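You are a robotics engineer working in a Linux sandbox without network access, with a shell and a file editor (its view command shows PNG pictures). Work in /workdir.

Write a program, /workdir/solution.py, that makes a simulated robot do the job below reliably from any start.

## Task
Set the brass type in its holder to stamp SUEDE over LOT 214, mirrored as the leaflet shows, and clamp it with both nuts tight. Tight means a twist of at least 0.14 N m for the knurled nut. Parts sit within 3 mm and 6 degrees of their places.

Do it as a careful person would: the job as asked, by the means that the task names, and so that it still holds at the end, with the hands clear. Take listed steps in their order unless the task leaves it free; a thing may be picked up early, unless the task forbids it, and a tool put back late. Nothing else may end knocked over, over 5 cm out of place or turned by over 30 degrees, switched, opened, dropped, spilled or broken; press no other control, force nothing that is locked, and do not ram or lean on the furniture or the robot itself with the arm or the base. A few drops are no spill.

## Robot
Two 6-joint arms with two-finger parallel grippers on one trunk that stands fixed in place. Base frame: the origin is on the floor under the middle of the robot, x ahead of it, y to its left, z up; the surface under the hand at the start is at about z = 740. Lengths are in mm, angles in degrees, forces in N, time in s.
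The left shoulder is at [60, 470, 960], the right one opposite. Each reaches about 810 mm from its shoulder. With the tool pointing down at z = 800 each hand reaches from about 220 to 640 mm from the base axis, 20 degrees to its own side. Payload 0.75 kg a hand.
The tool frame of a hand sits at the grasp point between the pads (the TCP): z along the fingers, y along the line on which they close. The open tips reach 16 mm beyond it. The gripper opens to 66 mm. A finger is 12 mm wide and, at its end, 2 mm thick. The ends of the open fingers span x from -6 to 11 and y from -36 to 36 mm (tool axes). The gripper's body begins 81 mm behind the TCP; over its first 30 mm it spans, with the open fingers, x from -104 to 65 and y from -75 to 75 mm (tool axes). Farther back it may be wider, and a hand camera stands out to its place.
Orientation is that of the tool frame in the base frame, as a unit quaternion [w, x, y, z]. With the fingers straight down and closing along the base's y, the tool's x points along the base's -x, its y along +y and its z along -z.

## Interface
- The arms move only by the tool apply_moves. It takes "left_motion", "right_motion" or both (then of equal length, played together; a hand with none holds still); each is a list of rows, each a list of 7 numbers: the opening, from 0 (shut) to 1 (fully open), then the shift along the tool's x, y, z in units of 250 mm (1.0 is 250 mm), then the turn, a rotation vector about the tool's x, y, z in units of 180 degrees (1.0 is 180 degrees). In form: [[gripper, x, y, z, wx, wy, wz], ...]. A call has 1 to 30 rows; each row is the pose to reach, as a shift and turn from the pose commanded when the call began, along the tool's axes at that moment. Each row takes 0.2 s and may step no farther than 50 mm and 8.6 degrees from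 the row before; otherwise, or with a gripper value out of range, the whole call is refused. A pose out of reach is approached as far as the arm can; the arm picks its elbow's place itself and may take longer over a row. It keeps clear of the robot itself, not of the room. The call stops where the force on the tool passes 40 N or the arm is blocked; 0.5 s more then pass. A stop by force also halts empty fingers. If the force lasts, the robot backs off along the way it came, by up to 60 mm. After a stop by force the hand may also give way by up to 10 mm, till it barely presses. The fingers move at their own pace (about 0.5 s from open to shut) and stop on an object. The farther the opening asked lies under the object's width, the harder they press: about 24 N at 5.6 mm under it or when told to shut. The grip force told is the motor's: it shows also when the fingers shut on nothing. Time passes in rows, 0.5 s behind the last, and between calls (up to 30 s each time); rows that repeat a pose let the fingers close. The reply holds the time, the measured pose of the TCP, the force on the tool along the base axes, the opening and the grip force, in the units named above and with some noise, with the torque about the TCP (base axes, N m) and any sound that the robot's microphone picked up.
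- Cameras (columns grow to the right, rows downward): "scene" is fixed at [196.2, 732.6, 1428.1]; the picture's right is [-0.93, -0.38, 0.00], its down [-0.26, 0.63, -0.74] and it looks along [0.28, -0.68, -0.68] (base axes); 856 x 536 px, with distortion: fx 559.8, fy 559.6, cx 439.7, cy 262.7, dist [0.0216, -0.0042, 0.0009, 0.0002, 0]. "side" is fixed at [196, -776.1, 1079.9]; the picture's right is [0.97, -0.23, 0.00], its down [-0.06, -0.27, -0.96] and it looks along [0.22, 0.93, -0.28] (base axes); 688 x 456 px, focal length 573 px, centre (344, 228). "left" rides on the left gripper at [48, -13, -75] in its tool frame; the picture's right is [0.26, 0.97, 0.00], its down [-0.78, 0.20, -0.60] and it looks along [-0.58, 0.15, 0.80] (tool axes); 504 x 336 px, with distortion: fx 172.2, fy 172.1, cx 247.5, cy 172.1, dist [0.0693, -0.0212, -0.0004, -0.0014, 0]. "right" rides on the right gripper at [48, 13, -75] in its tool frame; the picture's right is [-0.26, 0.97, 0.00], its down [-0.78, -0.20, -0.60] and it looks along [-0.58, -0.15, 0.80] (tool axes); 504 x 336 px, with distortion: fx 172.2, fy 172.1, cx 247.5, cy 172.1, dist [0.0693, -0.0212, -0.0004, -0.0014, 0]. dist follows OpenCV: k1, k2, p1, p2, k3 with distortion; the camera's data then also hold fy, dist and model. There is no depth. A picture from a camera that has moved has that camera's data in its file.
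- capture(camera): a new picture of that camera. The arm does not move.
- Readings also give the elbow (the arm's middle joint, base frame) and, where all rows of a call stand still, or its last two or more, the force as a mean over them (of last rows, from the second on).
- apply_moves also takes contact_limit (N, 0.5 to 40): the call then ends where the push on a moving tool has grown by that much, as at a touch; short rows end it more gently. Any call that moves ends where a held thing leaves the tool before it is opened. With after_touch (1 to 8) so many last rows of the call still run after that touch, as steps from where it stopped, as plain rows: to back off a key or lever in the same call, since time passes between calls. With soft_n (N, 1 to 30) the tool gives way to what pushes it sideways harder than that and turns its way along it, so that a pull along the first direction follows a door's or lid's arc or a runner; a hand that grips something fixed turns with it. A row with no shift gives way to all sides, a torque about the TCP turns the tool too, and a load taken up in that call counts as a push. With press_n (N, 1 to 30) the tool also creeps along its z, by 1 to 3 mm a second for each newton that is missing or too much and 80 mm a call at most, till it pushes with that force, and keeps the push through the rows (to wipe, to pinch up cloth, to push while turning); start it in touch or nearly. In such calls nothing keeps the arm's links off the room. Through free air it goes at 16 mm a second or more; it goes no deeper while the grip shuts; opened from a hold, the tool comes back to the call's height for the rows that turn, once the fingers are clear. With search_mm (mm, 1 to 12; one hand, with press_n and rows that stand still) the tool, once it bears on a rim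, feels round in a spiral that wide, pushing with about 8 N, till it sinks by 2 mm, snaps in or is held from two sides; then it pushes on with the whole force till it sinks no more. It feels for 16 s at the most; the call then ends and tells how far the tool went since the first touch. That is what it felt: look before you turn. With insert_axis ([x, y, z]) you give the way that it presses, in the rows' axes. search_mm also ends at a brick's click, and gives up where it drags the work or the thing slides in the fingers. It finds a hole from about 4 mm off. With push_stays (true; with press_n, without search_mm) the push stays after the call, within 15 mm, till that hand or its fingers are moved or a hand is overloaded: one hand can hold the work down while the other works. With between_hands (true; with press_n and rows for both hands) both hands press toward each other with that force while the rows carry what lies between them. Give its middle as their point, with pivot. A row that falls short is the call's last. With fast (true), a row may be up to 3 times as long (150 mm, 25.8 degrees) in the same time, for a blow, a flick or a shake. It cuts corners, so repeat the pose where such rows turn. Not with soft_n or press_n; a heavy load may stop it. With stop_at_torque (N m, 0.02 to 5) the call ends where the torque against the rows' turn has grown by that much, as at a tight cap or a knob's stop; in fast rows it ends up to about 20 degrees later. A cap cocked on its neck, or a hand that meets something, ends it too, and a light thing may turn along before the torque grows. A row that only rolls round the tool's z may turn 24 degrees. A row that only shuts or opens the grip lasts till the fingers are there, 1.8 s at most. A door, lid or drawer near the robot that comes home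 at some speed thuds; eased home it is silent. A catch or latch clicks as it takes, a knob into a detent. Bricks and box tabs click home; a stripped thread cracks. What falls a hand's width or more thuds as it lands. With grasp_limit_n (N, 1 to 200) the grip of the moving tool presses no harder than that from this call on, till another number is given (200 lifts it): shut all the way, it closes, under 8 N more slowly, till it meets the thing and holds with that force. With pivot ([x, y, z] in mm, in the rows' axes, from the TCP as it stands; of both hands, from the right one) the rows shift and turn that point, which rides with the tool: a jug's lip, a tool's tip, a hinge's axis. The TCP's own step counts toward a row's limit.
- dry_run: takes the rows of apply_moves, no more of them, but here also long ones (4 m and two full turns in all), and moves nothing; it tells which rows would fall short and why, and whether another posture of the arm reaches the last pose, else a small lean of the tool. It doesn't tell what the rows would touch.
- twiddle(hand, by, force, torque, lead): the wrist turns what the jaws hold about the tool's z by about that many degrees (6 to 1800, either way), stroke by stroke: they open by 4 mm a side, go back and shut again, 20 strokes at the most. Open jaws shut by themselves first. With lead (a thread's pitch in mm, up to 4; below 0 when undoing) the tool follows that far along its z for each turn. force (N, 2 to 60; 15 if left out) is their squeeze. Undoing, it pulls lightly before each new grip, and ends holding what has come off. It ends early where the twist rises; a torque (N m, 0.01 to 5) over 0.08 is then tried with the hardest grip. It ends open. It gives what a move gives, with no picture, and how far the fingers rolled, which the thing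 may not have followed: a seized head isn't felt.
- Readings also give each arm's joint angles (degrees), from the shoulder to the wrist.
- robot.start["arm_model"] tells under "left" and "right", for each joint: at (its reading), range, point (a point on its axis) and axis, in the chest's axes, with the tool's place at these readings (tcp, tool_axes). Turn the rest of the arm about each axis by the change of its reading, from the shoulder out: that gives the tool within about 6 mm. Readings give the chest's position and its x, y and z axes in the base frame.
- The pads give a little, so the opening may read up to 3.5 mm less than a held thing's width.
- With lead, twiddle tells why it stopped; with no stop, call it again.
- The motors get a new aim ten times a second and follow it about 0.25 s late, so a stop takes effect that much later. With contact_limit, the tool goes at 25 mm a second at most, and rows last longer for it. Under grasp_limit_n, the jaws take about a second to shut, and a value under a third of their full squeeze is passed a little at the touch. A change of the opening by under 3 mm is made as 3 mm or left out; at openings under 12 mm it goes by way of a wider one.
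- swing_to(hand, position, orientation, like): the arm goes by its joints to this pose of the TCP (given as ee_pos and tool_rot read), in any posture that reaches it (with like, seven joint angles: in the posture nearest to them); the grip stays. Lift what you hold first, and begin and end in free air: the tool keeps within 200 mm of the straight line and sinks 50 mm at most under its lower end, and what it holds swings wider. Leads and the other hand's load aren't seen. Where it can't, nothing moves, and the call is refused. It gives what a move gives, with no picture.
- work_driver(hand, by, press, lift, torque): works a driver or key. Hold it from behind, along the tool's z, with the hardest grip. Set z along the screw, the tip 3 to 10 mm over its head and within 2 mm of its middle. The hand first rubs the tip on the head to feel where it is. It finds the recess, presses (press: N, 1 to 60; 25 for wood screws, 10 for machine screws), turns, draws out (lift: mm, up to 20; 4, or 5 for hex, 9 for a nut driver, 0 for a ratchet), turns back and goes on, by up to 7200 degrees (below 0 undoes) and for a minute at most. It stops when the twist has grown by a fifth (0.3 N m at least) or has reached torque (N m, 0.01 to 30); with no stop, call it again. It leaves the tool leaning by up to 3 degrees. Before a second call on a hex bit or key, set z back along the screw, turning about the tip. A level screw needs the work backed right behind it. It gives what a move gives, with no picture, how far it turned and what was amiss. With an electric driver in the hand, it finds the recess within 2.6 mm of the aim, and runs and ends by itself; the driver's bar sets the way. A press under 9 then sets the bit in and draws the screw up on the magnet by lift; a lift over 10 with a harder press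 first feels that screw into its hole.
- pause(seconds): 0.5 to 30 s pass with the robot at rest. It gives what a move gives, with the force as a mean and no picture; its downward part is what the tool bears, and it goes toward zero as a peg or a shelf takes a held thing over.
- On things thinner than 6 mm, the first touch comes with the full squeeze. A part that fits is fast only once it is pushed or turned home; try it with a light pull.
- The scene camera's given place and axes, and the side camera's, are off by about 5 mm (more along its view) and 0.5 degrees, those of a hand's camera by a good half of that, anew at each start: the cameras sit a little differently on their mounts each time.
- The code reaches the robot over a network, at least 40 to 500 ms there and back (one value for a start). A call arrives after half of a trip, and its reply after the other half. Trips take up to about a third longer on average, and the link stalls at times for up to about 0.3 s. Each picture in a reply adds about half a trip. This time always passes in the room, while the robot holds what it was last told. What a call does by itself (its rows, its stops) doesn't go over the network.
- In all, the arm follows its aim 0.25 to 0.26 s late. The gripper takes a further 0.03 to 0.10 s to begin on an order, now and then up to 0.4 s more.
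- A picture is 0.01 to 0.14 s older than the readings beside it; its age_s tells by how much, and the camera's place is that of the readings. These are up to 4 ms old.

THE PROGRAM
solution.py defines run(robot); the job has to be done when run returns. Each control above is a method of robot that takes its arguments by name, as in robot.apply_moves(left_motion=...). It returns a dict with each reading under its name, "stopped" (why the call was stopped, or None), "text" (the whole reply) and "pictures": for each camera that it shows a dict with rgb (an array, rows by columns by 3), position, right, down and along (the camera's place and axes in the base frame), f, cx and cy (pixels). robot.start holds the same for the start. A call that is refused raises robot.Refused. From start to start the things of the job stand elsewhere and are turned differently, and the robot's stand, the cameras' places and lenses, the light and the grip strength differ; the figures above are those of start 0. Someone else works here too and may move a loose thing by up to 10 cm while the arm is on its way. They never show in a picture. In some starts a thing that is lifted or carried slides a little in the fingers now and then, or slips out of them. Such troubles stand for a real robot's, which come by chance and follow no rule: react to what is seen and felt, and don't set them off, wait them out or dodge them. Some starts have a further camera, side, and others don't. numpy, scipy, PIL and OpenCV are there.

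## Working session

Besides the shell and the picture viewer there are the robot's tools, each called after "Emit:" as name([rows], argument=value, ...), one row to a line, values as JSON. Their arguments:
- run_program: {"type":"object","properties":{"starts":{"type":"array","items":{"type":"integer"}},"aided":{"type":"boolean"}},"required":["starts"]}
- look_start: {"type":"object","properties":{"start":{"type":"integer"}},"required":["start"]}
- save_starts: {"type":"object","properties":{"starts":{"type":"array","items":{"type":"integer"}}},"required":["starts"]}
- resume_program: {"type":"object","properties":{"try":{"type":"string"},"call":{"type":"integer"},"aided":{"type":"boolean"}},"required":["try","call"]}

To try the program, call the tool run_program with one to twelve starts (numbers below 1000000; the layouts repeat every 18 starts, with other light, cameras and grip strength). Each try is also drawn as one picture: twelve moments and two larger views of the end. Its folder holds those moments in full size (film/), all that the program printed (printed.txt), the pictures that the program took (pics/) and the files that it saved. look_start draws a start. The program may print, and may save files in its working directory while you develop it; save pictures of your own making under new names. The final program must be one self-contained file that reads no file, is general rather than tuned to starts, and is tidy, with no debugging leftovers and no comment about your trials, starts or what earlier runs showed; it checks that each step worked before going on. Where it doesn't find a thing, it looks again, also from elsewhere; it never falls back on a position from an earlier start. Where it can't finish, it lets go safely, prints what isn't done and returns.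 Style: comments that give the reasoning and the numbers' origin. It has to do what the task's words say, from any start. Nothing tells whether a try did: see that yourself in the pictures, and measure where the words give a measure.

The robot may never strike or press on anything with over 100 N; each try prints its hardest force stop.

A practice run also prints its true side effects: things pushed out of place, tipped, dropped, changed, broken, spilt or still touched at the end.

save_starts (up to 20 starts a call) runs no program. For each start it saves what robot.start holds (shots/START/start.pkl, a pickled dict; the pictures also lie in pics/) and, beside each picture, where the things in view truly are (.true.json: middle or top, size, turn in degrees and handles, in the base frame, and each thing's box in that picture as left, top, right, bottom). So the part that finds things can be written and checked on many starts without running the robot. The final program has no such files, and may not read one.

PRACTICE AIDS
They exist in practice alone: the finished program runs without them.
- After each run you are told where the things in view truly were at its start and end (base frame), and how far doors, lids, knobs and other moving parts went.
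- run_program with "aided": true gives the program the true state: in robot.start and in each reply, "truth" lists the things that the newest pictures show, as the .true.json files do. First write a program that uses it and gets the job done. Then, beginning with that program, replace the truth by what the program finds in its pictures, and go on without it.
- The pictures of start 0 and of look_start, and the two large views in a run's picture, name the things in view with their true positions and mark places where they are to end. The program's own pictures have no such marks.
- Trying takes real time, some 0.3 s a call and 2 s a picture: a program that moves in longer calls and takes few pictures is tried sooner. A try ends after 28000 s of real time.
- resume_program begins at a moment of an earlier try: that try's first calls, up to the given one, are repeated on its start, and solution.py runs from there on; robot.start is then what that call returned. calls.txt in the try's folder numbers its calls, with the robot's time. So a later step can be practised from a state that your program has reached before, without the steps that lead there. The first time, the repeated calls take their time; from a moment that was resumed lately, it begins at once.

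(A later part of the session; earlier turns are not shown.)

```bash
cd /workdir && cat src/10_util.py src/20_camera.py src/25_hand.py src/30_arm.py
```

```text
import copy
import functools
import itertools
from typing import NamedTuple

import cv2
import numpy as np
from scipy import ndimage
from scipy.spatial import ConvexHull
from scipy.spatial.transform import Rotation

rad, deg, norm = np.radians, np.degrees, np.linalg.norm
X, Y, Z = np.eye(3)
DOWN = np.diag([-1.0, 1.0, -1.0])   # fingers down, closing along y
MAT_Z = 740.0                       # the mat's top defines the height of all that is measured


class Trouble(Exception):
    """A step did not work out; the caller looks again and tries another way."""


class Lost(Trouble):
    """A thing is not where it was thought to be."""

    def __init__(self, thing, why="is not where it was expected"):
        super().__init__(f"the {thing.name} {why}")
        self.thing = thing


# ---------------------------------------------------------------- poses (4 x 4 matrices, mm)

def turn(vector):
    return cv2.Rodrigues(np.asarray(vector, float))[0]


def turn_of(R):
    return Rotation.from_matrix(R).as_rotvec()


def about(axis, degrees):
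    return turn(np.asarray(axis, float) * rad(degrees))


def pose(p=(0, 0, 0), R=None):
    T = np.eye(4)
    T[:3, 3] = p
    if R is not None:
        T[:3, :3] = R
    return T


def inv(T):
    return pose(-T[:3, :3].T @ T[:3, 3], T[:3, :3].T)


def apply(T, points):
    return np.asarray(points, float) @ T[:3, :3].T + T[:3, 3]


def shifted(T, by):
    return pose(T[:3, 3] + by, T[:3, :3])


def between(A, B, share):
    R = turn(turn_of(B[:3, :3] @ A[:3, :3].T) * share) @ A[:3, :3]
    return pose(A[:3, 3] + share * (B[:3, 3] - A[:3, 3]), R)


def angle(A, B):
    """Degrees between the orientations of two poses."""
    return deg(np.arccos(np.clip((np.sum(A[:3, :3] * B[:3, :3]) - 1) / 2, -1, 1)))


def tilt(T):
    return deg(np.arccos(np.clip(T[2, 2], -1, 1)))


def yaw(T):
    return deg(np.arctan2(T[1, 0] - T[0, 1], T[0, 0] + T[1, 1]))


def unit(v):
    return v / np.maximum(norm(v, axis=-1, keepdims=True), 1e-9)


def wrap(value, period):
    return (value + period / 2) % period - period / 2


def nearest_rotation(M):
    u, _, v = np.linalg.svd(M)
    return u @ v


# ---------------------------------------------------------------- pictures

MAT_COLOUR = np.array([0.82, 1.0, 1.23])    # the blue mat's r : g : b under neutral light


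def white_balance(rgb):
    """Gains that give the mat, the one large blue thing in view, its neutral colour."""
    c = cv2.GaussianBlur(rgb, (0, 0), 1.5).reshape(-1, 3) + 1.0
    c = c[(c[:, 2] > 1.08 * c[:, 0]) & (c[:, 2] > 1.03 * c[:, 1]) & (c[:, 2] > 50)]
    if len(c) < 500:
        return np.ones(3)
    blueness = c[:, 2] / c[:, 0]
    c = c[blueness > np.percentile(blueness, 40)]
    return MAT_COLOUR / np.median(c / c[:, 1:2], axis=0)


def is_mat(rgb):
    r, g, b = cv2.split(cv2.GaussianBlur(rgb, (0, 0), 1.5) + 4)
    return (b > 1.22 * r) & (b > 1.09 * g) & (g > 1.08 * r) & (b > 35) & (b < 1.55 * g)


def ramp(value, none, full):
    return np.clip((value - none) / (full - none), 0, 1)


def colour_classes(rgb):
    """How much each pixel looks like each material (0 to 1); brightness counts from the mat's."""
    mat = is_mat(rgb)
    r, g, b = cv2.split(cv2.GaussianBlur(rgb, (0, 0), 0.6) + 6)
    light = r + g + b
    light /= np.median(light[mat]) if mat.sum() > 500 else 330
    yellow, tint = (g - b) / g, np.ptp([r, g, b], axis=0) / g
    gold = ramp(yellow, 0.3, 0.42) * ramp(r / g, 0.85, 0.95) * ramp(r / g, 1.7, 1.5)
    classes = dict(
        mat=mat, gold=gold, red=ramp(r / g, 1.5, 1.9), blue=ramp(b / g, 1.33, 1.45),
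        brass=np.maximum(gold, ramp(light, 0.9, 0.7) * ramp(b / r, 1.15, 1.0)),
        steel=np.maximum(ramp(light, 0.85, 0.6) * ramp(tint, 0.4, 0.25) * ramp(yellow, 0.2, 0.1),
                         ramp(light, 1.45, 1.15) * ramp(tint, 0.28, 0.16)),     # black, or gleaming
        grey=ramp(light, 0.8, 1.1) * ramp(tint, 0.28, 0.16),
        wood=ramp(light, 0.9, 1.2) * ramp(yellow, 0.08, 0.14) * ramp(r / g, 1.03, 1.08))
    return {name: (255 * share).astype(np.uint8) for name, share in classes.items()}


def sample(image, uv):
    """The image's values at pixel positions of any shape (..., 2)."""
    flat = uv.reshape(-1, 2).astype(np.float32)
    grid = np.resize(flat, (len(flat) // 1024 + 1, 1024, 2))    # remap limits the side lengths
    out = cv2.remap(image, grid, None, cv2.INTER_LINEAR, borderMode=cv2.BORDER_REPLICATE)
    return out.reshape(-1, *image.shape[2:])[:len(flat)].reshape(uv.shape[:-1] + image.shape[2:])


class View:
    """A colour-balanced picture with the pose T of its camera."""

    def __init__(self, picture, gains):
        self.rgb = (picture["rgb"] * gains).astype(np.float32)
        self.tone = np.sqrt(self.rgb)                               # evens out dark and bright edges
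        self.classes = colour_classes(self.rgb)
        axes = np.array([picture["right"], picture["down"], picture["along"]], float).T
        self.T = pose(picture["position"], nearest_rotation(axes))
        self.f = np.array([picture["f"], picture.get("fy", picture["f"])], float)
        self.c = np.array([picture["cx"], picture["cy"]]) - 0.5     # to array indices
        self.dist = np.array(picture.get("dist", np.zeros(5)), float)
        self.clear = np.ones(self.rgb.shape[:2], np.float32)        # 0 where the fingers are

    @property
    def eye(self):
        return self.T[:3, 3]

    def pixels(self, points):
        c = (np.asarray(points, float) - self.eye) @ self.T[:3, :3]
        z = np.maximum(c[..., 2], 1e-3)
        x, y = np.clip(c[..., 0] / z, -20, 20), np.clip(c[..., 1] / z, -20, 20)
        r2 = np.minimum(x * x + y * y, 3.4)     # the lens model folds back beyond the corners
        k1, k2, p1, p2, k3 = self.dist
        g = 1 + r2 * (k1 + r2 * (k2 + r2 * k3))
        u = x * g + 2 * p1 * x * y + p2 * (r2 + 2 * x * x)
        v = y * g + 2 * p2 * x * y + p1 * (r2 + 2 * y * y)
        return np.stack([u, v], -1) * self.f + self.c

    def rays(self, uv):
        """Directions of sight in the camera's own axes."""
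        K = np.array([[self.f[0], 0, self.c[0]], [0, self.f[1], self.c[1]], [0, 0, 1]])
        xy = cv2.undistortPointsIter(np.asarray(uv, float).reshape(-1, 1, 2), K, self.dist,
                                     None, None, (cv2.TERM_CRITERIA_COUNT, 20, 0))
        return np.c_[xy[:, 0], np.ones(len(xy))]

    def sees(self, uv):
        height, width = self.clear.shape
        inside = (uv > 2).all(-1) & (uv[..., 0] < width - 3) & (uv[..., 1] < height - 3)
        return inside & (sample(self.clear, uv) > 0.99)

    def without(self, solids):
        """The same view, less what the convex solids (each given by its corners) cover."""
        hidden = np.zeros(self.clear.shape, np.uint8)
        for corners in solids:
            corners = corners[(corners - self.eye) @ self.T[:3, 2] > 4]
            if len(corners) > 2:
                cv2.fillConvexPoly(hidden, cv2.convexHull(self.pixels(corners).astype(np.int32)), 1)
        view = copy.copy(self)
        view.clear = self.clear * (1 - cv2.dilate(hidden, np.ones((3, 3))))
        return view


def grid_ridges(view):
    """Sub-pixel points on the mat's light lines: position, normal and strength."""
    grey = np.log(view.rgb @ np.float32([0.4, 0.4, 0.2]) + 8)
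    x, sigma = np.arange(-5.0, 6), 1.15
    bell = np.exp(-x * x / 2 / sigma ** 2)
    bell /= bell.sum()
    second = (x * x / sigma ** 4 - 1 / sigma ** 2) * bell
    kernels = bell, x / sigma ** 2 * bell, second - second.sum() * bell
    gx, gy, gxx, gyy, gxy = (cv2.sepFilter2D(grey, -1, kernels[i], kernels[j])
                             for i, j in ((1, 0), (0, 1), (2, 0), (0, 2), (1, 1)))
    mean, spread = (gxx + gyy) / 2, np.hypot((gxx - gyy) / 2, gxy)
    strength = np.maximum(spread - mean, 1e-6)
    keep = ndimage.minimum_filter(is_mat(view.rgb) & (view.clear > 0), 5, mode="constant")
    a = 0.5 * np.arctan2(cv2.GaussianBlur(-2 * gxy * strength * keep, (0, 0), 1.2),
                         cv2.GaussianBlur((gyy - gxx) * strength * keep, (0, 0), 1.2))
    normal = np.stack([np.cos(a), np.sin(a)], -1)
    offset = normal * ((gx * normal[..., 0] + gy * normal[..., 1]) / strength)[..., None]
    keep &= (strength > 0.012) & (abs(offset) < 0.6).all(-1) & (abs(mean + spread) < 0.4 * strength)
    return np.argwhere(keep)[:, ::-1] + offset[keep], normal[keep], strength[keep]


def locate_on_grid(view, rough):
    """The camera's true pose from the mat's 10 mm grid, or None.

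    Every fifth line is bolder, so x and y are known modulo 50 mm. With `rough`, view.T may be
    off by several degrees and 15 mm; else by about a degree and 3 mm.
    """
    uv, normal, strength = grid_ridges(view)
    if len(uv) < 400:
        return None
    R, height = view.T[:3, :3], view.eye[2] - MAT_Z
    ray = view.rays(uv)
    keep = (unit(ray) @ R[2] < -0.45) & (norm(ray[:, :2], axis=1) < 1.5)
    if keep.sum() < 400:
        return None
    uv, normal, strength, ray = uv[keep], normal[keep], strength[keep], ray[keep]
    across = view.rays(uv + normal)
    plane = unit(np.cross(ray, view.rays(uv + normal[:, ::-1] * [-1, 1])))

    # Each line lies along x or y, which gives a first orientation and tells the two apart.
    for _ in range(25 if rough else 1):
        n = plane @ R.T
        along = (abs(n[:, 1]) < abs(n[:, 0])).astype(int)
        skew = n[np.arange(len(n)), along]
        if rough:
            J, w = np.cross(n, np.eye(3)[along]), strength ** 2 / (1 + (skew / 0.2) ** 2) ** 2
            R = turn(-np.linalg.solve((J.T * w) @ J + 1e-9 * np.eye(3), J.T @ (w * skew))) @ R
    axis, rows, straight = 1 - along, np.arange(len(uv)), abs(skew) < 0.25

    # Height and phase are the strongest 10 mm period in the patch that shows both families best.
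    d = ray @ R.T
    slope, ground = d[rows, axis] / -d[:, 2], d[:, :2] / -d[:, 2:] * height
    w = straight * strength * unit(d)[:, 2] ** 2
    seeds = ground[::25]
    support = [np.exp(-((seeds[:, None] - ground[axis == a]) ** 2).sum(2) / 2450) @ w[axis == a]
               for a in (0, 1)]
    distance = norm(ground - seeds[np.argmax(np.minimum(*support))], axis=1)
    w = w * np.exp(-distance ** 2 / 3200)
    heights = height + np.linspace(-1, 1, 101) * (25 if rough else 5)
    waves = np.array([np.exp(0.2j * np.pi * np.outer(heights, slope[axis == a])) @ w[axis == a]
                      for a in (0, 1)])
    best = np.argmax(abs(waves).sum(0))
    eye = np.r_[-np.angle(waves[:, best]) * 5 / np.pi, heights[best]]

    # Gauss-Newton on the distances to the nearest lines, growing outward from that patch.
    for radius, scale in ((40, 2), (40, 1.5), (50, 1), (65, 1), (80, 0.8), (100, 0.8), (130, 0.7),
                          (170, 0.6), (250, 0.5), (400, 0.5), (400, 0.4), (400, 0.4)):
        d, d_across = ray @ R.T, across @ R.T
        slope = d[rows, axis] / -d[:, 2]
        mm_per_px = abs(eye[2] * (d_across[rows, axis] / -d_across[:, 2] - slope)) + 1e-6
        place = eye[axis] + eye[2] * slope
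        line = np.round(place / 10)
        miss = (place - 10 * line) / mm_per_px
        gradient = (np.eye(3)[axis] + slope[:, None] * Z) * eye[2] / -d[:, 2:]
        J = np.c_[axis == 0, axis == 1, slope, np.cross(d, gradient)] / mm_per_px[:, None]
        usable = straight & (mm_per_px < 2)
        w = usable * (distance < radius) * np.minimum(strength / np.median(strength), 2)
        w = w / (1 + (miss / scale) ** 2) ** 2
        H = (J.T * w) @ J + np.diag([1e-3] * 3 + [1e3] * 3)
        step = -np.linalg.solve(H, J.T @ (w * miss))
        eye, R = eye + step[:3], turn(step[3:]) @ R
    fits = usable & (abs(miss) < 0.5)
    if (fits.sum() < 400 or strength[fits].sum() < 0.8 * strength[usable].sum()
            or 0.3 * np.sqrt(np.diag(np.linalg.inv(H))[:3]).max() > 0.3):
        return None
    if not rough:
        return pose(np.r_[view.eye[:2] + wrap(eye[:2] - view.eye[:2], 10), MAT_Z + eye[2]], R)
    for a in (0, 1):
        groups = [strength[fits & (axis == a) & (line % 5 == k)] for k in range(5)]
        bold = np.array([g.mean() if len(g) > 10 else 0 for g in groups])
        if bold.min() == 0 or bold.max() < 1.15 * np.sort(bold)[-2]:
            return None
        eye[a] -= 10 * np.argmax(bold)
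    return pose(eye + MAT_Z * Z, R)



# ---------------------------------------------------------------- the hand's shape

TIP = 16.0          # the fingertips lie this far beyond the TCP
PAD_X = 3.3         # and the middle of their 11.5 mm width this far along the tool's x


def finger_points(gap, heights, across=4):
    """Points on both fingers (side, height over the tip, ...), as measured by touch and camera.

    A finger is a wedge that grows wider and thicker from its tip; its inner face leans outward.
    """
    d = np.asarray(heights, float)[:, None, None]
    x = PAD_X - 0.04 * d + np.linspace(-1, 1, across)[:, None] * (5.75 + 0.29 * d)
    y = gap / 2 + np.concatenate([0.075 * d, np.minimum(2 + 0.42 * d, 31)], -1)
    points = np.stack(np.broadcast_arrays(x, y, TIP - d), -1).reshape(len(d), -1, 3)
    return np.array([points, points * [1, -1, 1]])


def finger_solids(tool, gap):
    slices = apply(tool, finger_points(gap, np.r_[-0.7, 4:82:4], 6))
    return [np.vstack(pair) for finger in slices for pair in zip(finger, finger[1:])]


def box_points(x0, x1, y0, y1, z0, z1, spacing=14):
    """Points on a box's lower face and up its corners."""
    x, y, z = (np.linspace(a, b, int((b - a) / spacing) + 2) for a, b in ((x0, x1), (y0, y1), (z0, z1)))
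    return np.array([p for p in itertools.product(x, y, z)
                     if p[2] == z1 or (p[0] in (x0, x1) and p[1] in (y0, y1))])


# Rail, motor, camera and wrist, as the other hand's camera shows them.
PALM = np.vstack([box_points(-40, 28, -80, 80, -112, -67), box_points(-106, -38, -28, 28, -135, -81),
                  box_points(26, 65, -28, 28, -95, -60), box_points(-40, 40, -40, 40, -230, -112, 40)])
PALM_CORNERS = PALM[ConvexHull(PALM).vertices]


def hand_points(gap):
    """Points on the hand, and how much more room than the fingertips each should be given."""
    fingers = finger_points(gap, [0, 2, 4, 6, 8, 10, 12, 15, 18, 22, 27, 33, 40, 48, 58, 70]).reshape(-1, 3)
    points = np.vstack([fingers, PALM])
    return points, np.clip((-10 - points[:, 2]) / 10, 0, 6)

# ---------------------------------------------------------------- the arm

# From arm_model: upper arm (300 mm long, cranked by 59.55), forearm, wrist to TCP.
UPPER, CRANK, FOREARM, HAND = 305.85, np.arctan2(59.55, 300), 300.0, 199.8
# Joints: heading, shoulder, elbow, forearm roll, wrist pitch, wrist roll. These limits stay
# inside the real ones, and off the stretched elbow and the straight wrist.
LOWEST, HIGHEST = rad([-150, -40, 29, -100, 14, -168]), rad([150, 67.5, 165, 100, 120, 168])
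OPEN = 66.0
TRUNK_X = 180.0     # by dry_run, the robot keeps its hands ahead of x = 171 at the most
# Small turns, the smallest first.
TWISTS = np.array([turn(v) for v in sorted(rad(list(itertools.product(np.arange(-3, 4) * 0.6, repeat=3))), key=norm)])
< truncated lines 349-386 >
...os(q3) * np.sin(q4))
    elbow = 3.68 * level + hand
    return np.stack([0 * q1, 6.0 * np.sin(q1 + CRANK) + elbow, elbow,
                     -0.79 * level * np.sin(q3) * np.sin(q4),
                     0.79 * (level * np.cos(q3) * np.cos(q4) - steep * np.sin(q4)), 0 * q1], -1)


class Arm:
    """One arm with its camera. Poses are true ones, in the frame of the mat's grid.

    The readings differ from the truth by joint offsets, wrist sag, the camera's seat and the
    grid's phase; all are fitted to the camera poses that the grid gives.
    """

    # Unknowns and their expected sizes: 6 joint offsets, wrist sag (per N m), the camera's
    # turn and shift on its seat, the shoulder's shift against the grid.
    SPREAD = np.r_[rad([0.7, 0.5, 0.5, 3, 3, 3, 0.1, 0.3, 0.3, 0.3]), 3.5, 3.5, 3.5, 30, 30, 1.5]
    TYPICAL = np.r_[np.zeros(6), rad(-0.2), np.zeros(9)]

    def __init__(self, robot, name):
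        self.robot, self.name = robot, name
        self.side = 1.0 if name == "left" else -1.0
        start = robot.start
        model, chest = start["arm_model"][name], np.array(start["chest position"], float)
        self.shoulder = np.round(chest) + model["point"][1]
        self.gains = white_balance(start["pictures"][name]["rgb"])
        # The camera's nominal seat, as the robot's description gives it.
        right, along = [0.2561 * self.side, 0.9667, 0], [-0.5768, 0.153 * self.side, 0.8024]
        self.seat = pose([48.1, -12.8 * self.side, -74.2],
                         nearest_rotation(np.array([right, np.cross(along, right), along]).T))
        self.fit, self.sightings = self.TYPICAL.copy(), []
        self.drift = np.zeros(3)        # what the last close picture left unexplained
        self.bias = np.zeros((2, 6))    # learnt corrections of the friction band's two edges
        self.trim = np.zeros(3)         # a further shift of the aim, learnt at one place
        self.opening = OPEN
        self.take(start)
        self.command = self.nominal(self.q - self.band(self.q).mean(0))

    # ---- kinematics and calibration

    def nominal(self, q):
        return joint_frames(self.shoulder, q)[0]

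    def joint_errors(self, q):
        return self.fit[:6] + self.fit[6] * weight_torques(q) * [0, 0, 0, 1, 1, 0]

    def tool_at(self, q):
        return shifted(self.nominal(q + self.joint_errors(q)), self.fit[13:] + self.drift)

    @property
    def tool(self):
        return self.tool_at(self.q)

    @property
    def camera(self):
        """The camera's true pose in the tool frame."""
        return pose(self.seat[:3, 3] + self.fit[10:13], turn(self.fit[7:10]) @ self.seat[:3, :3])

    def joints_for(self, T):
        q = solve_joints(self.shoulder + self.fit[13:] + self.drift, T)
        return q - self.joint_errors(q)

    def slack(self, T):
        """Degrees left to the nearest joint limit at tool poses T; negative if out of reach.

        The trunk is a limit too; 3 mm from it count as a degree.
        """
        q = self.joints_for(T)
        ahead = (T[..., 0, :3] @ PALM_CORNERS.T).min(-1) + T[..., 0, 3] - self.fit[13] - TRUNK_X
        return np.nan_to_num(np.minimum(deg(np.minimum(q - LOWEST, HIGHEST - q).min(-1)), ahead / 3), nan=-99)

    def calibrate(self):
        """Robust least squares over the sightings, to about 0.3 mm and 0.1 degrees each."""
        self.drift = np.zeros(3)
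        precision = np.r_[np.full(3, 1 / 0.3), np.full(3, 1 / rad(0.1))]
        for scale in (1e3, 10, 4, 3) if len(self.sightings) < 12 else (3,):
            H, g = np.diag(self.SPREAD ** -2), (self.TYPICAL - self.fit) / self.SPREAD ** 2
            for q, seen in self.sightings[-40:]:
                T, axes, points = joint_frames(self.shoulder + self.fit[13:], q + self.joint_errors(q))
                C, J = T @ self.camera, np.zeros((6, 16))
                J[:, :6] = np.c_[np.cross(axes, C[:3, 3] - points), axes].T
                J[:, 6] = J[:, 3:5] @ weight_torques(q)[3:5]
                J[3:, 7:10] = J[:3, 10:13] = T[:3, :3]
                J[:3, 13:] = np.eye(3)
                miss = np.r_[wrap(seen[:3, 3] - C[:3, 3], 50), turn_of(seen[:3, :3] @ C[:3, :3].T)]
                J, miss = J * precision[:, None], miss * precision
                w = 1 / (1 + miss @ miss / 6 / scale ** 2)
                H, g = H + w * J.T @ J, g + w * J.T @ miss
            self.fit = self.fit + np.linalg.solve(H, g)

    def look(self):
        """Takes a picture, locates it on the grid if it can, and learns from that."""
        view = View(self.robot.capture(camera=self.name)["pictures"][self.name], self.gains)
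        self.q = solve_joints(self.shoulder, view.T @ inv(self.seat))
        view.q, view.arm = self.q, self
        view.T = self.tool @ self.camera
        view = view.without(finger_solids(self.tool, self.gap))
        rough = len(self.sightings) < 6
        view.located = locate_on_grid(view, rough)
        if view.located is not None:
            self.sightings.append((self.q, view.located))
            self.calibrate()
        self.place(view)
        self.drift = self.drift + (view.T @ inv(self.camera) - self.tool)[:3, 3]
        return view

    def place(self, view):
        """Gives the view its best known pose."""
        view.T = self.tool_at(view.q) @ self.camera
        if view.located is not None:
            view.T = pose(view.eye + wrap(view.located[:3, 3] - view.eye, 50), view.located[:3, :3])

    # ---- readings

    def take(self, reply):
        """Joint angles come in steps of 0.1 degrees; the finer TCP reading sharpens them."""
        self.reply = reply
        self.gap = reply[self.name + "_finger_gap"]
        q = rad(np.delete(reply[self.name + "_joint angles"], 2)) * np.where(
            [1, 0, 0, 1, 0, 1], -self.side, 1)
        T, axes, points = joint_frames(self.shoulder, q)
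        w, x, y, z = reply[self.name + "_tool_rot"]
        miss = np.r_[reply[self.name + "_ee_pos"] - T[:3, 3],
                     turn_of(Rotation.from_quat([x, y, z, w]).as_matrix() @ T[:3, :3].T)]
        precision = np.r_[np.full(3, rad(0.04) / 0.05), np.ones(3)]
        J = np.c_[np.cross(axes, T[:3, 3] - points), axes].T * precision[:, None]
        self.q = q + np.linalg.solve(J.T @ J + np.eye(6), J.T @ (miss * precision))

    # ---- motion

    def band(self, q):
        """Where each joint rests against its aim after rising and after falling.

        Friction and sag both grow with the load; the figures (degrees, and degrees per N m)
        are a line fit to the readings after free moves.
        """
        load = weight_torques(q)
        return self.bias + rad([[-0.17, -0.51, -0.57, -0.11, -0.17, -0.2]
                                + load * [0, 0.11, 0.18, 0.65, 0.4, 0],
                                [0.15, 0.51, 0.36, 0.14, 0.2, 0.14]
                                + load * [0, 0.28, 0.11, 0.65, 0.4, 0]])

    def aim_for(self, q, way):
        """The command that brings the joints to q, `way` being +1, -1 or 0 (at ease) for each."""
        low, high = self.band(q)
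        return shifted(self.nominal(q - (low + high) / 2 + way * (high - low) / 2), self.trim)

    def forget_drift(self):
        """The robot's own record of the command drifts from ours, and the learnt corrections
        take that up. Whenever the command is set anew, their common part no longer holds."""
        self.bias, self.trim = self.bias - self.bias.mean(0), np.zeros(3)

    def send(self, commands, opening=None, hold=0, turning=8.2, touching=False, **options):
        """Plays commanded poses as rows, splitting those that step too far.

        Friction alone reads as up to 35 N in a stretched arm. So where a touch is expected, a
        stop on force is no fault, and the caller judges by where the tool has got to.
        """
        if opening is not None:
            self.opening = float(np.clip(opening, 0, OPEN))
        rows, last = [], self.command
        for T in commands:
            parts = int(max(norm(T[:3, 3] - last[:3, 3]) / 48, angle(T, last) / turning)) + 1
            rows += [between(last, T, (k + 1) / parts) for k in range(parts)]
            last = T
        rows += [last] * hold
        for first in range(0, len(rows), 30):
            steps = [inv(self.command) @ T for T in rows[first:first + 30]]
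            motion = np.round([[self.opening / OPEN, *T[:3, 3] / 250, *turn_of(T[:3, :3]) / np.pi]
                               for T in steps], 4)
            self.take(self.robot.apply_moves(**{self.name + "_motion": motion.tolist()}, **options))
            self.command = self.command @ pose(motion[-1, 1:4] * 250, turn(motion[-1, 4:] * np.pi))
            if self.reply["stopped"] or "out of reach" in self.reply["text"]:
                # The command has been changed: to the measured pose, or to one in reach.
                self.forget_drift()
                measured = "now the measured one" in self.reply["text"]
                self.command = self.nominal(self.q) if measured else self.aim_for(self.q, 0)
                if touching and "force" in (self.reply["stopped"] or ""):
                    say('  force stop')  # DEV
                    return
                raise Trouble(f"the {self.name} arm was stopped: {self.reply['stopped'] or 'out of reach'}")

    def follow(self, path, opening=None, ease=True, learning=0.35, **options):
        """Goes through joint positions, one a row, leading each joint by its friction.

        With `ease` the aim ends in the middle of the friction band, where nothing creeps, but
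        that last step jolts a stretched arm by millimetres. The band is corrected by a share
        (`learning`) of the miss; 0 suits moves into contact.
        """
        if learning:
            self.trim = np.zeros(3)
        path = np.vstack([self.q, path])
        if np.isnan(path).any():
            raise Trouble("a straight move leaves the arm's reach")
        ways = np.clip(np.diff(path, axis=0) / rad(0.04), -1, 1)
        commands = [self.aim_for(q, way) for q, way in zip(path, [ways[0], *ways])]
        if ease:
            commands += [commands[-1], commands[-1], self.aim_for(path[-1], 0)]
        self.send(commands, opening, touching=not learning, **options)
        miss = self.q - path[-1]
        if learning and abs(miss).max() > rad(3):       # free moves end within a degree
            raise Trouble(f"the {self.name} arm did not get where it was sent")
        last_run = (np.diff(path, axis=0)[::-1] * np.cumprod(ways[::-1] * ways[-1] > 0, axis=0)).sum(0)
        way = ways[-1] * (abs(last_run) > rad(0.25))
        self.bias += learning * miss.clip(-rad(1), rad(1)) * abs(way) * np.where([way > 0, way < 0], 1, 0.55)

    def swing_path(self, start, end):
        """A straight line in joint space, at up to 35 mm and 7 degrees a row."""
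        way = norm((self.tool_at(start) - self.tool_at(end))[:3, 3])
        rows = int(max(way / 35, deg(abs(end - start)).max() / 7)) + 1
        return start + np.outer(np.r_[np.arange(1, rows) / rows, 1 - 0.2 / rows, 1], end - start)

    def line_path(self, start, end, step):
        """A straight line between tool poses, at `step` mm a row; NaN where out of reach."""
        rows = int(max(norm((end - start)[:3, 3]) / step, angle(start, end) / 5)) + 1
        return self.joints_for(np.array([between(start, end, (k + 1) / rows) for k in range(rows)]))

    def swing(self, q, opening=None, **options):
        self.follow(self.swing_path(self.q, q), opening, **options)

    def line(self, T, opening=None, step=12.0, **options):
        self.follow(self.line_path(self.tool, T, step), opening, **options)

    def nudge(self, T, step=2.0):
        """A short, slow line that may end in contact."""
        self.line(T, step=step, ease=False, learning=0)

    def approach(self, T, back, learning=0, **options):
        """Comes to T in a straight line from T shifted by `back`, with every joint moving.

        A joint that stands still is anywhere in its friction band, but one that moves is at the
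        band's edge. So the tool also turns by a degree or two about the TCP on its way.
        """
        starts = np.tile(shifted(T, back), (len(TWISTS), 1, 1))
        starts[:, :3, :3] = TWISTS @ T[:3, :3]
        runs = deg(self.joints_for(T) - self.joints_for(starts))
        start = starts[np.argmax(np.nan_to_num(abs(runs) / [0.4, 0.5, 0.8, 0.8, 0.8, 0.8]).min(1).clip(0, 1))]
        shares = np.r_[0, np.linspace(0, 1, 5 + int(norm(back) / 10))]
        self.follow(np.vstack([self.line_path(self.tool, start, 12),
                               self.joints_for(np.array([between(start, T, s) for s in shares]))]),
                    ease=False, learning=learning, **options)

    def settle(self, T, back, sideways, height, against=0 * Z, **options):
        """Repeats a short approach, which scatters by about 0.7 mm, until the TCP is close to T's.

        The aim is trimmed by the mean miss. A miss along `against` is meant, and doesn't count.
        """
        for tries in range(14):
            self.approach(T, back, **options)
            miss = (self.tool - T)[:3, 3]
            miss -= against * (miss @ against)
            allowance = 1 + 0.2 * max(tries - 3, 0)
            if norm(miss[:2]) < sideways * allowance and abs(miss[2]) < height * allowance:
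                return
            if norm(miss) > 9:
                break
            self.trim = (self.trim - miss / (tries + 1.7)).clip(-5, 5)
        raise Trouble(f"the {self.name} arm does not get to its place")

    def grip(self, opening):
        for _ in range(3):              # a stop on force halts the fingers too
            self.send([], opening, hold=4, touching=True)
            if not self.reply["stopped"]:
                return
        raise Trouble(f"the {self.name} hand is jammed")

    def spin(self, degrees, **options):
        """Rolls the wrist alone, so that the tool's axis stays where it is."""
        parts = int(abs(degrees) / 160) + 1
        for _ in range(parts):
            self.send([self.command @ pose(R=about(Z, degrees / parts))], turning=22, **options)

    @property
    def twist(self):
        """The torque (N m) against a forward spin. It is the roll motor's alone, so only that
        joint's friction is in it: 0.03 on average, scattering by 0.045 from move to move."""
        return -np.dot(self.reply[self.name + "_moment"], self.nominal(self.q)[:3, 2])

    def resync(self):
        """In free air: an absolute move, after which the commanded pose is known again."""
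        self.forget_drift()
        T = self.aim_for(self.q, 0)
        x, y, z, w = Rotation.from_matrix(T[:3, :3]).as_quat().tolist()
        self.take(self.robot.swing_to(hand=self.name, position=T[:3, 3].tolist(),
                                      orientation=[w, x, y, z],
                                      like=self.reply[self.name + "_joint angles"]))
        self.command = T
```

```bash
cd /workdir && sed -n 1,52p src/30_arm.py; cat src/40_shapes.py src/45_fit.py
```

```text
# ---------------------------------------------------------------- the arm

# From arm_model: upper arm (300 mm long, cranked by 59.55), forearm, wrist to TCP.
UPPER, CRANK, FOREARM, HAND = 305.85, np.arctan2(59.55, 300), 300.0, 199.8
# Joints: heading, shoulder, elbow, forearm roll, wrist pitch, wrist roll. These limits stay
# inside the real ones, and off the stretched elbow and the straight wrist.
LOWEST, HIGHEST = rad([-150, -40, 29, -100, 14, -168]), rad([150, 67.5, 165, 100, 120, 168])
OPEN = 66.0
TRUNK_X = 180.0     # by dry_run, the robot keeps its hands ahead of x = 171 at the most
# Small turns, the smallest first.
TWISTS = np.array([turn(v) for v in sorted(rad(list(itertools.product(np.arange(-3, 4) * 0.6, repeat=3))), key=norm)])


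def joint_frames(shoulder, q):
    """Tool pose, and each joint's axis and a point on it."""
    heading = turn(Z * q[0])
    elbow = shoulder + heading @ [np.sin(q[1] + CRANK), 0, np.cos(q[1] + CRANK)] * UPPER
    fore = heading @ turn(Y * (q[1] + q[2] - np.pi / 2))
    wrist = elbow + fore[:, 0] * FOREARM
    hand = fore @ turn(X * q[3]) @ turn(Y * q[4])
    R = (hand @ turn(X * q[5]))[:, ::-1] * [-1, 1, 1]
    axes = np.array([Z, heading[:, 1], heading[:, 1], fore[:, 0], hand[:, 1], hand[:, 0]])
    points = np.array([shoulder, shoulder, elbow, wrist, wrist, wrist])
    return pose(wrist + hand[:, 0] * HAND, R), axes, points


def solve_joints(shoulder, T):
    """Elbow-up joint angles for tool poses (..., 4, 4); NaN where out of reach."""
    R = T[..., :3, :3]
    wrist = T[..., :3, 3] - R[..., 2] * HAND - shoulder
    out, span = norm(wrist[..., :2], axis=-1), norm(wrist, axis=-1)
    cosine = (UPPER ** 2 + span ** 2 - FOREARM ** 2) / (2 * UPPER * span)
    upper = np.arctan2(out, wrist[..., 2]) - np.arccos(np.where(cosine < 1, cosine, np.nan))
    fore = np.arctan2(out - UPPER * np.sin(upper), wrist[..., 2] - UPPER * np.cos(upper))
    heading = np.arctan2(wrist[..., 1], wrist[..., 0])
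    c, s = np.cos(heading), np.sin(heading)
    ahead = np.stack([c * np.sin(fore), s * np.sin(fore), np.cos(fore)], -1)
    side = np.stack([-s, c, 0 * c], -1)
    M = np.stack([ahead, side, np.cross(ahead, side)], -2) @ R
    return np.stack([heading, upper - CRANK, fore - upper + CRANK,
                     np.arctan2(M[..., 1, 2], -M[..., 2, 2]), np.arccos(M[..., 0, 2].clip(-1, 1)),
                     np.arctan2(M[..., 0, 1], -M[..., 0, 0])], -1)


def weight_torques(q):
    """Rough gravity torque on each joint (N m), for links of 0.8, 0.7 and 0.9 kg."""
    q1, q2, q3, q4 = (q[..., j] for j in range(1, 5))
    level, steep = np.sin(q1 + q2), -np.cos(q1 + q2)
    hand = 0.79 * (level * np.cos(q4) - steep * np.cos(q3) * np.sin(q4))
    elbow = 3.68 * level + hand
    return np.stack([0 * q1, 6.0 * np.sin(q1 + CRANK) + elbow, elbow,


# ---------------------------------------------------------------- shapes

def outline_marks(outline, z, spacing):
    """Points along a closed outline at height z, each with the outline's direction there."""
    corners = np.c_[outline, np.full(len(outline), z)]
    return np.vstack([line_marks(a, b, spacing) for a, b in zip(corners, np.roll(corners, -1, 0))])


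def line_marks(a, b, spacing):
    a, b = np.asarray(a, float), np.asarray(b, float)
    count = max(round(norm(b - a) / spacing), 1)
    return np.c_[a + np.outer((np.arange(count) + 0.5) / count, b - a), [unit(b - a)] * count]


def rectangle(x0, x1, y0, y1):
    return np.array([[x0, y0], [x1, y0], [x1, y1], [x0, y1]], float)


def circle(diameter, x=0.0, y=0.0, corners=20):
    a = np.arange(corners) * 2 * np.pi / corners
    return np.c_[x + np.cos(a) * diameter / 2, y + np.sin(a) * diameter / 2]


class Prism:
    """A convex outline (anticlockwise) drawn up from z0 to z1."""

    def __init__(self, outline, z0, z1):
        self.outline, self.z0, self.z1 = outline, z0, z1
        self.corners = np.vstack([np.c_[outline, np.full(len(outline), z)] for z in (z0, z1)])
        sides = unit(np.roll(outline, -1, 0) - outline)[:, ::-1] * [1, -1]
        self.normals = np.vstack([np.c_[sides, np.zeros(len(sides))], Z, -Z])
        self.offsets = (self.corners @ self.normals.T).max(0)

    def edges(self, spacing):
        uprights = self.outline if len(self.outline) == 4 else []
        return np.vstack([outline_marks(self.outline, z, spacing) for z in (self.z0, self.z1)]
                         + [line_marks([*c, self.z0], [*c, self.z1], spacing) for c in uprights])

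    def distance(self, points):
        """Beyond the nearest face; negative inside."""
        return (points @ self.normals.T - self.offsets).max(-1)

    def hides(self, points, eye):
        """Whether the lines of sight from the eye to the points pass through the solid."""
        room, rate = self.offsets - 0.15 - points @ self.normals.T, (eye - points) @ self.normals.T
        reach = room / np.where(abs(rate) < 1e-9, 1e-9, rate)
        return np.where(rate < 0, reach, 0).max(1) < np.where(rate >= 0, reach, 1).min(1)


class Shape:
    """Convex parts, and marks (point and direction) on the edges that a picture shows."""

    def __init__(self, parts, marks):
        self.parts, self.marks = parts, np.vstack(marks)
        self.corners = np.vstack([part.corners for part in parts])

    def distance(self, points):
        return np.min([part.distance(points) for part in self.parts], axis=0)

    def hides(self, points, eye):
        return np.any([part.hides(points, eye) for part in self.parts], axis=0)


def box(x0, x1, y0, y1, z0, z1):
    return Prism(rectangle(x0, x1, y0, y1), z0, z1)


# Each sort's width (mm) and its mirrored glyph, traced from close pictures: outlines in tenths
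# of a mm about the middle of the face, holes after a "/". B and 7 are spares, known only so
# that they are not taken for something else.
SORTS = {
    "S": (20, "-13,67 -41,56 -42,26 -19,36 -4,40 12,37 16,30 8,21 -21,6 -39,-8 -47,-25 -48,-37 "
              "-40,-52 -25,-62 0,-68 18,-67 46,-54 46,-22 21,-38 7,-42 -9,-40 -15,-32 -7,-20 "
              "24,-4 40,9 47,23 48,35 41,49 28,59 11,66"),
    "U": (22, "-70,67 -70,-17 -68,-32 -55,-50 -28,-64 0,-67 28,-64 55,-50 68,-32 70,-17 70,67 "
              "38,67 37,-21 28,-34 0,-40 -28,-34 -37,-21 -38,67"),
    "E": (19, "49,67 -49,67 -49,40 15,40 15,13 -47,13 -47,-12 15,-12 15,-41 -50,-41 -50,-67 49,-67"),
    "D": (22, "75,67 3,67 -22,62 -48,50 -64,36 -75,11 -75,-11 -62,-38 -43,-54 -17,-64 10,-67 75,-67"
              "/41,40 -4,39 -26,31 -41,12 -41,-12 -26,-30 -2,-39 41,-41"),
    "L": (15, "51,67 17,67 17,-41 -52,-41 -52,-67 51,-67"),
    "O": (18, "0,67 -30,62 -54,48 -70,26 -76,0 -70,-26 -54,-48 -30,-62 0,-67 30,-62 54,-48 70,-26 "
              "76,0 70,26 54,48 30,62/0,41 -23,35 -40,20 -46,0 -40,-20 -23,-35 0,-41 23,-35 40,-20 "
              "46,0 40,20 23,35"),
    "T": (16, "-67,67 -67,41 -17,41 -17,-67 17,-67 17,41 67,41 67,67"),
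    "2": (15, "50,54 24,66 1,67 -15,63 -34,50 -43,30 -41,11 -31,-10 -6,-41 -53,-41 -53,-67 55,-67 "
              "55,-58 8,-10 -5,7 -8,18 -5,32 8,38 24,36 50,19"),
    "1": (12, "-18,67 -18,-67 18,-67 18,67"),
    "4": (17, "-41,67 -41,0 -57,-2 -57,-27 -41,-28 -41,-67 -6,-67 -6,-28 58,-27 58,-11 -23,67"
              "/-7,14 7,-1 -7,-1"),
    "B": (21, "57,67 -5,67 -22,64 -40,51 -46,35 -38,8 -54,-7 -59,-26 -52,-48 -36,-60 -12,-67 57,-67"
              "/24,-12 -12,-12 -24,-26 -15,-39 24,-41/24,40 -3,40 -12,28 -2,15 24,14"),
    "7": (15, "-54,67 -54,59 17,-67 47,-56 -8,41 54,41 54,67"),
}
GLYPHS = {name: [np.array([p.split(",") for p in loop.split()], float) / 10
                 for loop in outlines.split("/")] for name, (_, outlines) in SORTS.items()}
WIDTH = {"spacer": 9, **{name: width for name, (width, _) in SORTS.items()}}

# All further sizes were measured in pictures located on the grid.
BODY, FOOT, FOOT_HEIGHT, FACE = 16.0, 22.0, 7.8, 12.7       # FACE: glyph over a type's middle
NUT, NUT_HEIGHT = 22.0, 9.0
BAR_WIDTH, BAR_HEIGHT, STUD_X, STUD_HEIGHT = 20.6, 5.0, 82.0, 14.0
HOLDER_TOP, POCKET_END, POCKET_DEPTH, ROW_Y = MAT_Z + 23.7, 51.7, 8.0, 19.3
BOARD_TOP, BAR_ON_REST = MAT_Z + 10, MAT_Z + 18.3


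def piece_shape(width, bottom, top, glyph=()):
    """A body on a wider foot, x along the row. Bevels make it look 0.2 mm smaller all round."""
    x, body, foot, step = width / 2 - 0.2, BODY / 2 - 0.2, FOOT / 2 - 0.2, bottom + FOOT_HEIGHT
    parts = [box(-x, x, -foot, foot, bottom, step), box(-x, x, -body, body, step, top)]
    marks = np.vstack([part.edges(1.8) for part in parts])
    marks = marks[(abs(marks[:, 2] - step) > 0.01) | (abs(marks[:, 1]) > body - 0.01)]
    return Shape(parts, [marks] + [outline_marks(loop, FACE, 0.9) for loop in glyph])


def nut_shape():
    disc = Prism(circle(NUT - 0.4), -NUT_HEIGHT / 2, NUT_HEIGHT / 2)
    return Shape([disc], [disc.edges(1.8)] + [outline_marks(circle(6.2), z, 1) for z in (disc.z0, disc.z1)])


def bar_shape():
    bar = box(-95, 95, -BAR_WIDTH / 2, BAR_WIDTH / 2, -BAR_HEIGHT / 2, BAR_HEIGHT / 2)
    return Shape([bar], [bar.edges(4)] + [outline_marks(circle(7, x), bar.z1, 1) for x in (-STUD_X, STUD_X)])


def rest_shape():
    """The bar's wooden rest, about the bar's middle: a base and two cross-pieces."""
    parts = [box(-104, 104, -20, 20, -18.3, -14)] + [box(x - 6, x + 6, -20, 20, -18.3, -2.5) for x in (-55, 55)]
    return Shape(parts, [parts[0].edges(50)])


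def holder_shape():
    """Origin on top, between the studs; the red stripe lies toward -y."""
    block = box(-98, 98, -45.7, 39.5, MAT_Z - HOLDER_TOP, 0)
    studs = [Prism(circle(5.6, x, corners=12), 0, STUD_HEIGHT) for x in (-STUD_X, STUD_X)]
    marks = [outline_marks(block.outline, 0, 4), outline_marks(rectangle(-40, 40, -42.7, -35.7), 0.3, 1.5)]
    marks += [outline_marks(rectangle(-POCKET_END, POCKET_END, y - 11.75, y + 11.75), 0, 4)
              for y in (-ROW_Y, ROW_Y)]
    return Shape([block] + studs, marks + [outline_marks(stud.outline, stud.z1, 2) for stud in studs])


SHAPES = {name: piece_shape(WIDTH[name], -13, 10.6, GLYPHS[name]) for name in SORTS}
SHAPES.update(spacer=piece_shape(9, -10, 9.8), nut=nut_shape(), bar=bar_shape(), rest=rest_shape(),
              holder=holder_shape())
BLANKS = {width: piece_shape(width, -13, 10.6) for width in (12, 15, 17, 19, 22)}


class Thing:
    """A shape at a pose. A type whose glyph has not been read yet is named "type"."""

    def __init__(self, name, T, shape=None, score=1.0):
        self.name, self.T, self.shape, self.score = name, T, shape or SHAPES[name], score
        self.kind = "type" if name in SORTS else name

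    @property
    def at(self):
        return self.T[:3, 3]

    @property
    def corners(self):
        return apply(self.T, self.shape.corners)

    @property
    def solids(self):
        return [apply(self.T, part.corners) for part in self.shape.parts]

    def moved(self, by):
        return Thing(self.name, by @ self.T, self.shape, self.score)

    def distance(self, points):
        return self.shape.distance(apply(inv(self.T), points))

    def hides(self, points, eye):
        return self.shape.hides(apply(inv(self.T), points), apply(inv(self.T), eye))

    def beside(self, xy):
        """How far points lie outside its outline from above; negative inside."""
        outline = Prism(cv2.convexHull(np.float32(self.corners[:, :2]))[:, 0].astype(float), 0, 1)
        return (xy @ outline.normals[:-2, :2].T - outline.offsets[:-2]).max(-1)


# ---------------------------------------------------------------- fitting shapes to pictures

def edge_offsets(view, shape, T, reach):
    """For each visible mark: how far the strongest nearby edge lies from it (px), how clear
    that edge is (0 to 1), the mark's place, and its pixel shift per mm of movement."""
    marks = shape.marks[~shape.hides(shape.marks[:, :3], apply(inv(T), view.eye))]
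    points = apply(T, marks[:, :3])
    uv = view.pixels(points)
    keep = view.sees(uv)
    points, uv, marks = points[keep], uv[keep], marks[keep]
    if len(points) < 4:
        return np.zeros(0), np.zeros(0), np.zeros((0, 3)), np.zeros((0, 3))
    shifts = (view.pixels(points[:, None] + 0.1 * np.eye(3)) - uv[:, None]) / 0.1
    along = unit(np.einsum("ni,nij->nj", marks[:, 3:] @ T[:3, :3].T, shifts))
    normal = along[:, ::-1] * [1, -1]
    steps = np.arange(-reach - 1.5, reach + 1.6, 0.5)
    line = uv[:, None] + steps[:, None] * normal[:, None]
    colour = sum(sample(view.tone, line + k * along[:, None]) for k in (-1, 0, 1)) / 3
    contrast = norm(colour[:, 4:] - colour[:, :-4], axis=-1) * view.sees(line[:, 2:-2])
    steps, middle = steps[3:-3], contrast[:, 1:-1]
    peaks = middle * (middle >= contrast[:, :-2]) * (middle >= contrast[:, 2:])
    best = np.argmax(peaks * np.exp(-(steps / reach) ** 2), axis=1)
    rows = np.arange(len(best))
    before, top, after = (contrast[rows, best + k] for k in range(3))
    offset = steps[best] + 0.25 * (before - after) / np.minimum(before - 2 * top + after, -1e-6)
    clarity = peaks[rows, best] ** 2 / (peaks[rows, best] ** 2 + 2.0 ** 2)
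    return offset.clip(-reach, reach), clarity, points, np.einsum("nij,nj->ni", shifts, normal)


# How far a pose may be off: mm along three axes, then degrees about them.
FLAT, LOOSE = (4, 4, 0.1, 0.1, 0.1, 12), (4, 4, 3, 12, 12, 12)


def refine(views, shape, T, freedom, reaches=(6, 5, 4, 3, 2, 2), axes=None):
    """Moves a shape onto the edges in the views; returns its pose and how well they match.

    `freedom` counts in the shape's own axes unless others are given.
    """
    start, R = T, T[:3, :3] if axes is None else axes
    spread = np.maximum(np.r_[freedom[:3], rad(freedom[3:])], 1e-5)
    for reach in reaches:
        offset, clarity, points, gain = map(np.concatenate, zip(
            *(edge_offsets(view, shape, T, reach) for view in views)))
        if len(offset) < 10:
            return start, 0.0
        J = np.c_[gain @ R, np.cross(points - T[:3, 3], gain) @ R]
        moved = np.r_[(T - start)[:3, 3] @ R, turn_of(T[:3, :3] @ start[:3, :3].T) @ R]
        step = np.zeros(6)
        for _ in range(3):
            w = clarity / (1 + ((offset - J @ step) / (0.4 * reach)) ** 2) ** 2
            step = np.linalg.solve((J.T * w) @ J + np.diag(spread ** -2),
                                   J.T @ (w * offset) - moved / spread ** 2)
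        T = pose(T[:3, 3] + R @ step[:3], turn(R @ step[3:]) @ T[:3, :3])
    return T, np.mean(clarity * np.exp(-(offset - J @ step) ** 2 / 1.5))
```

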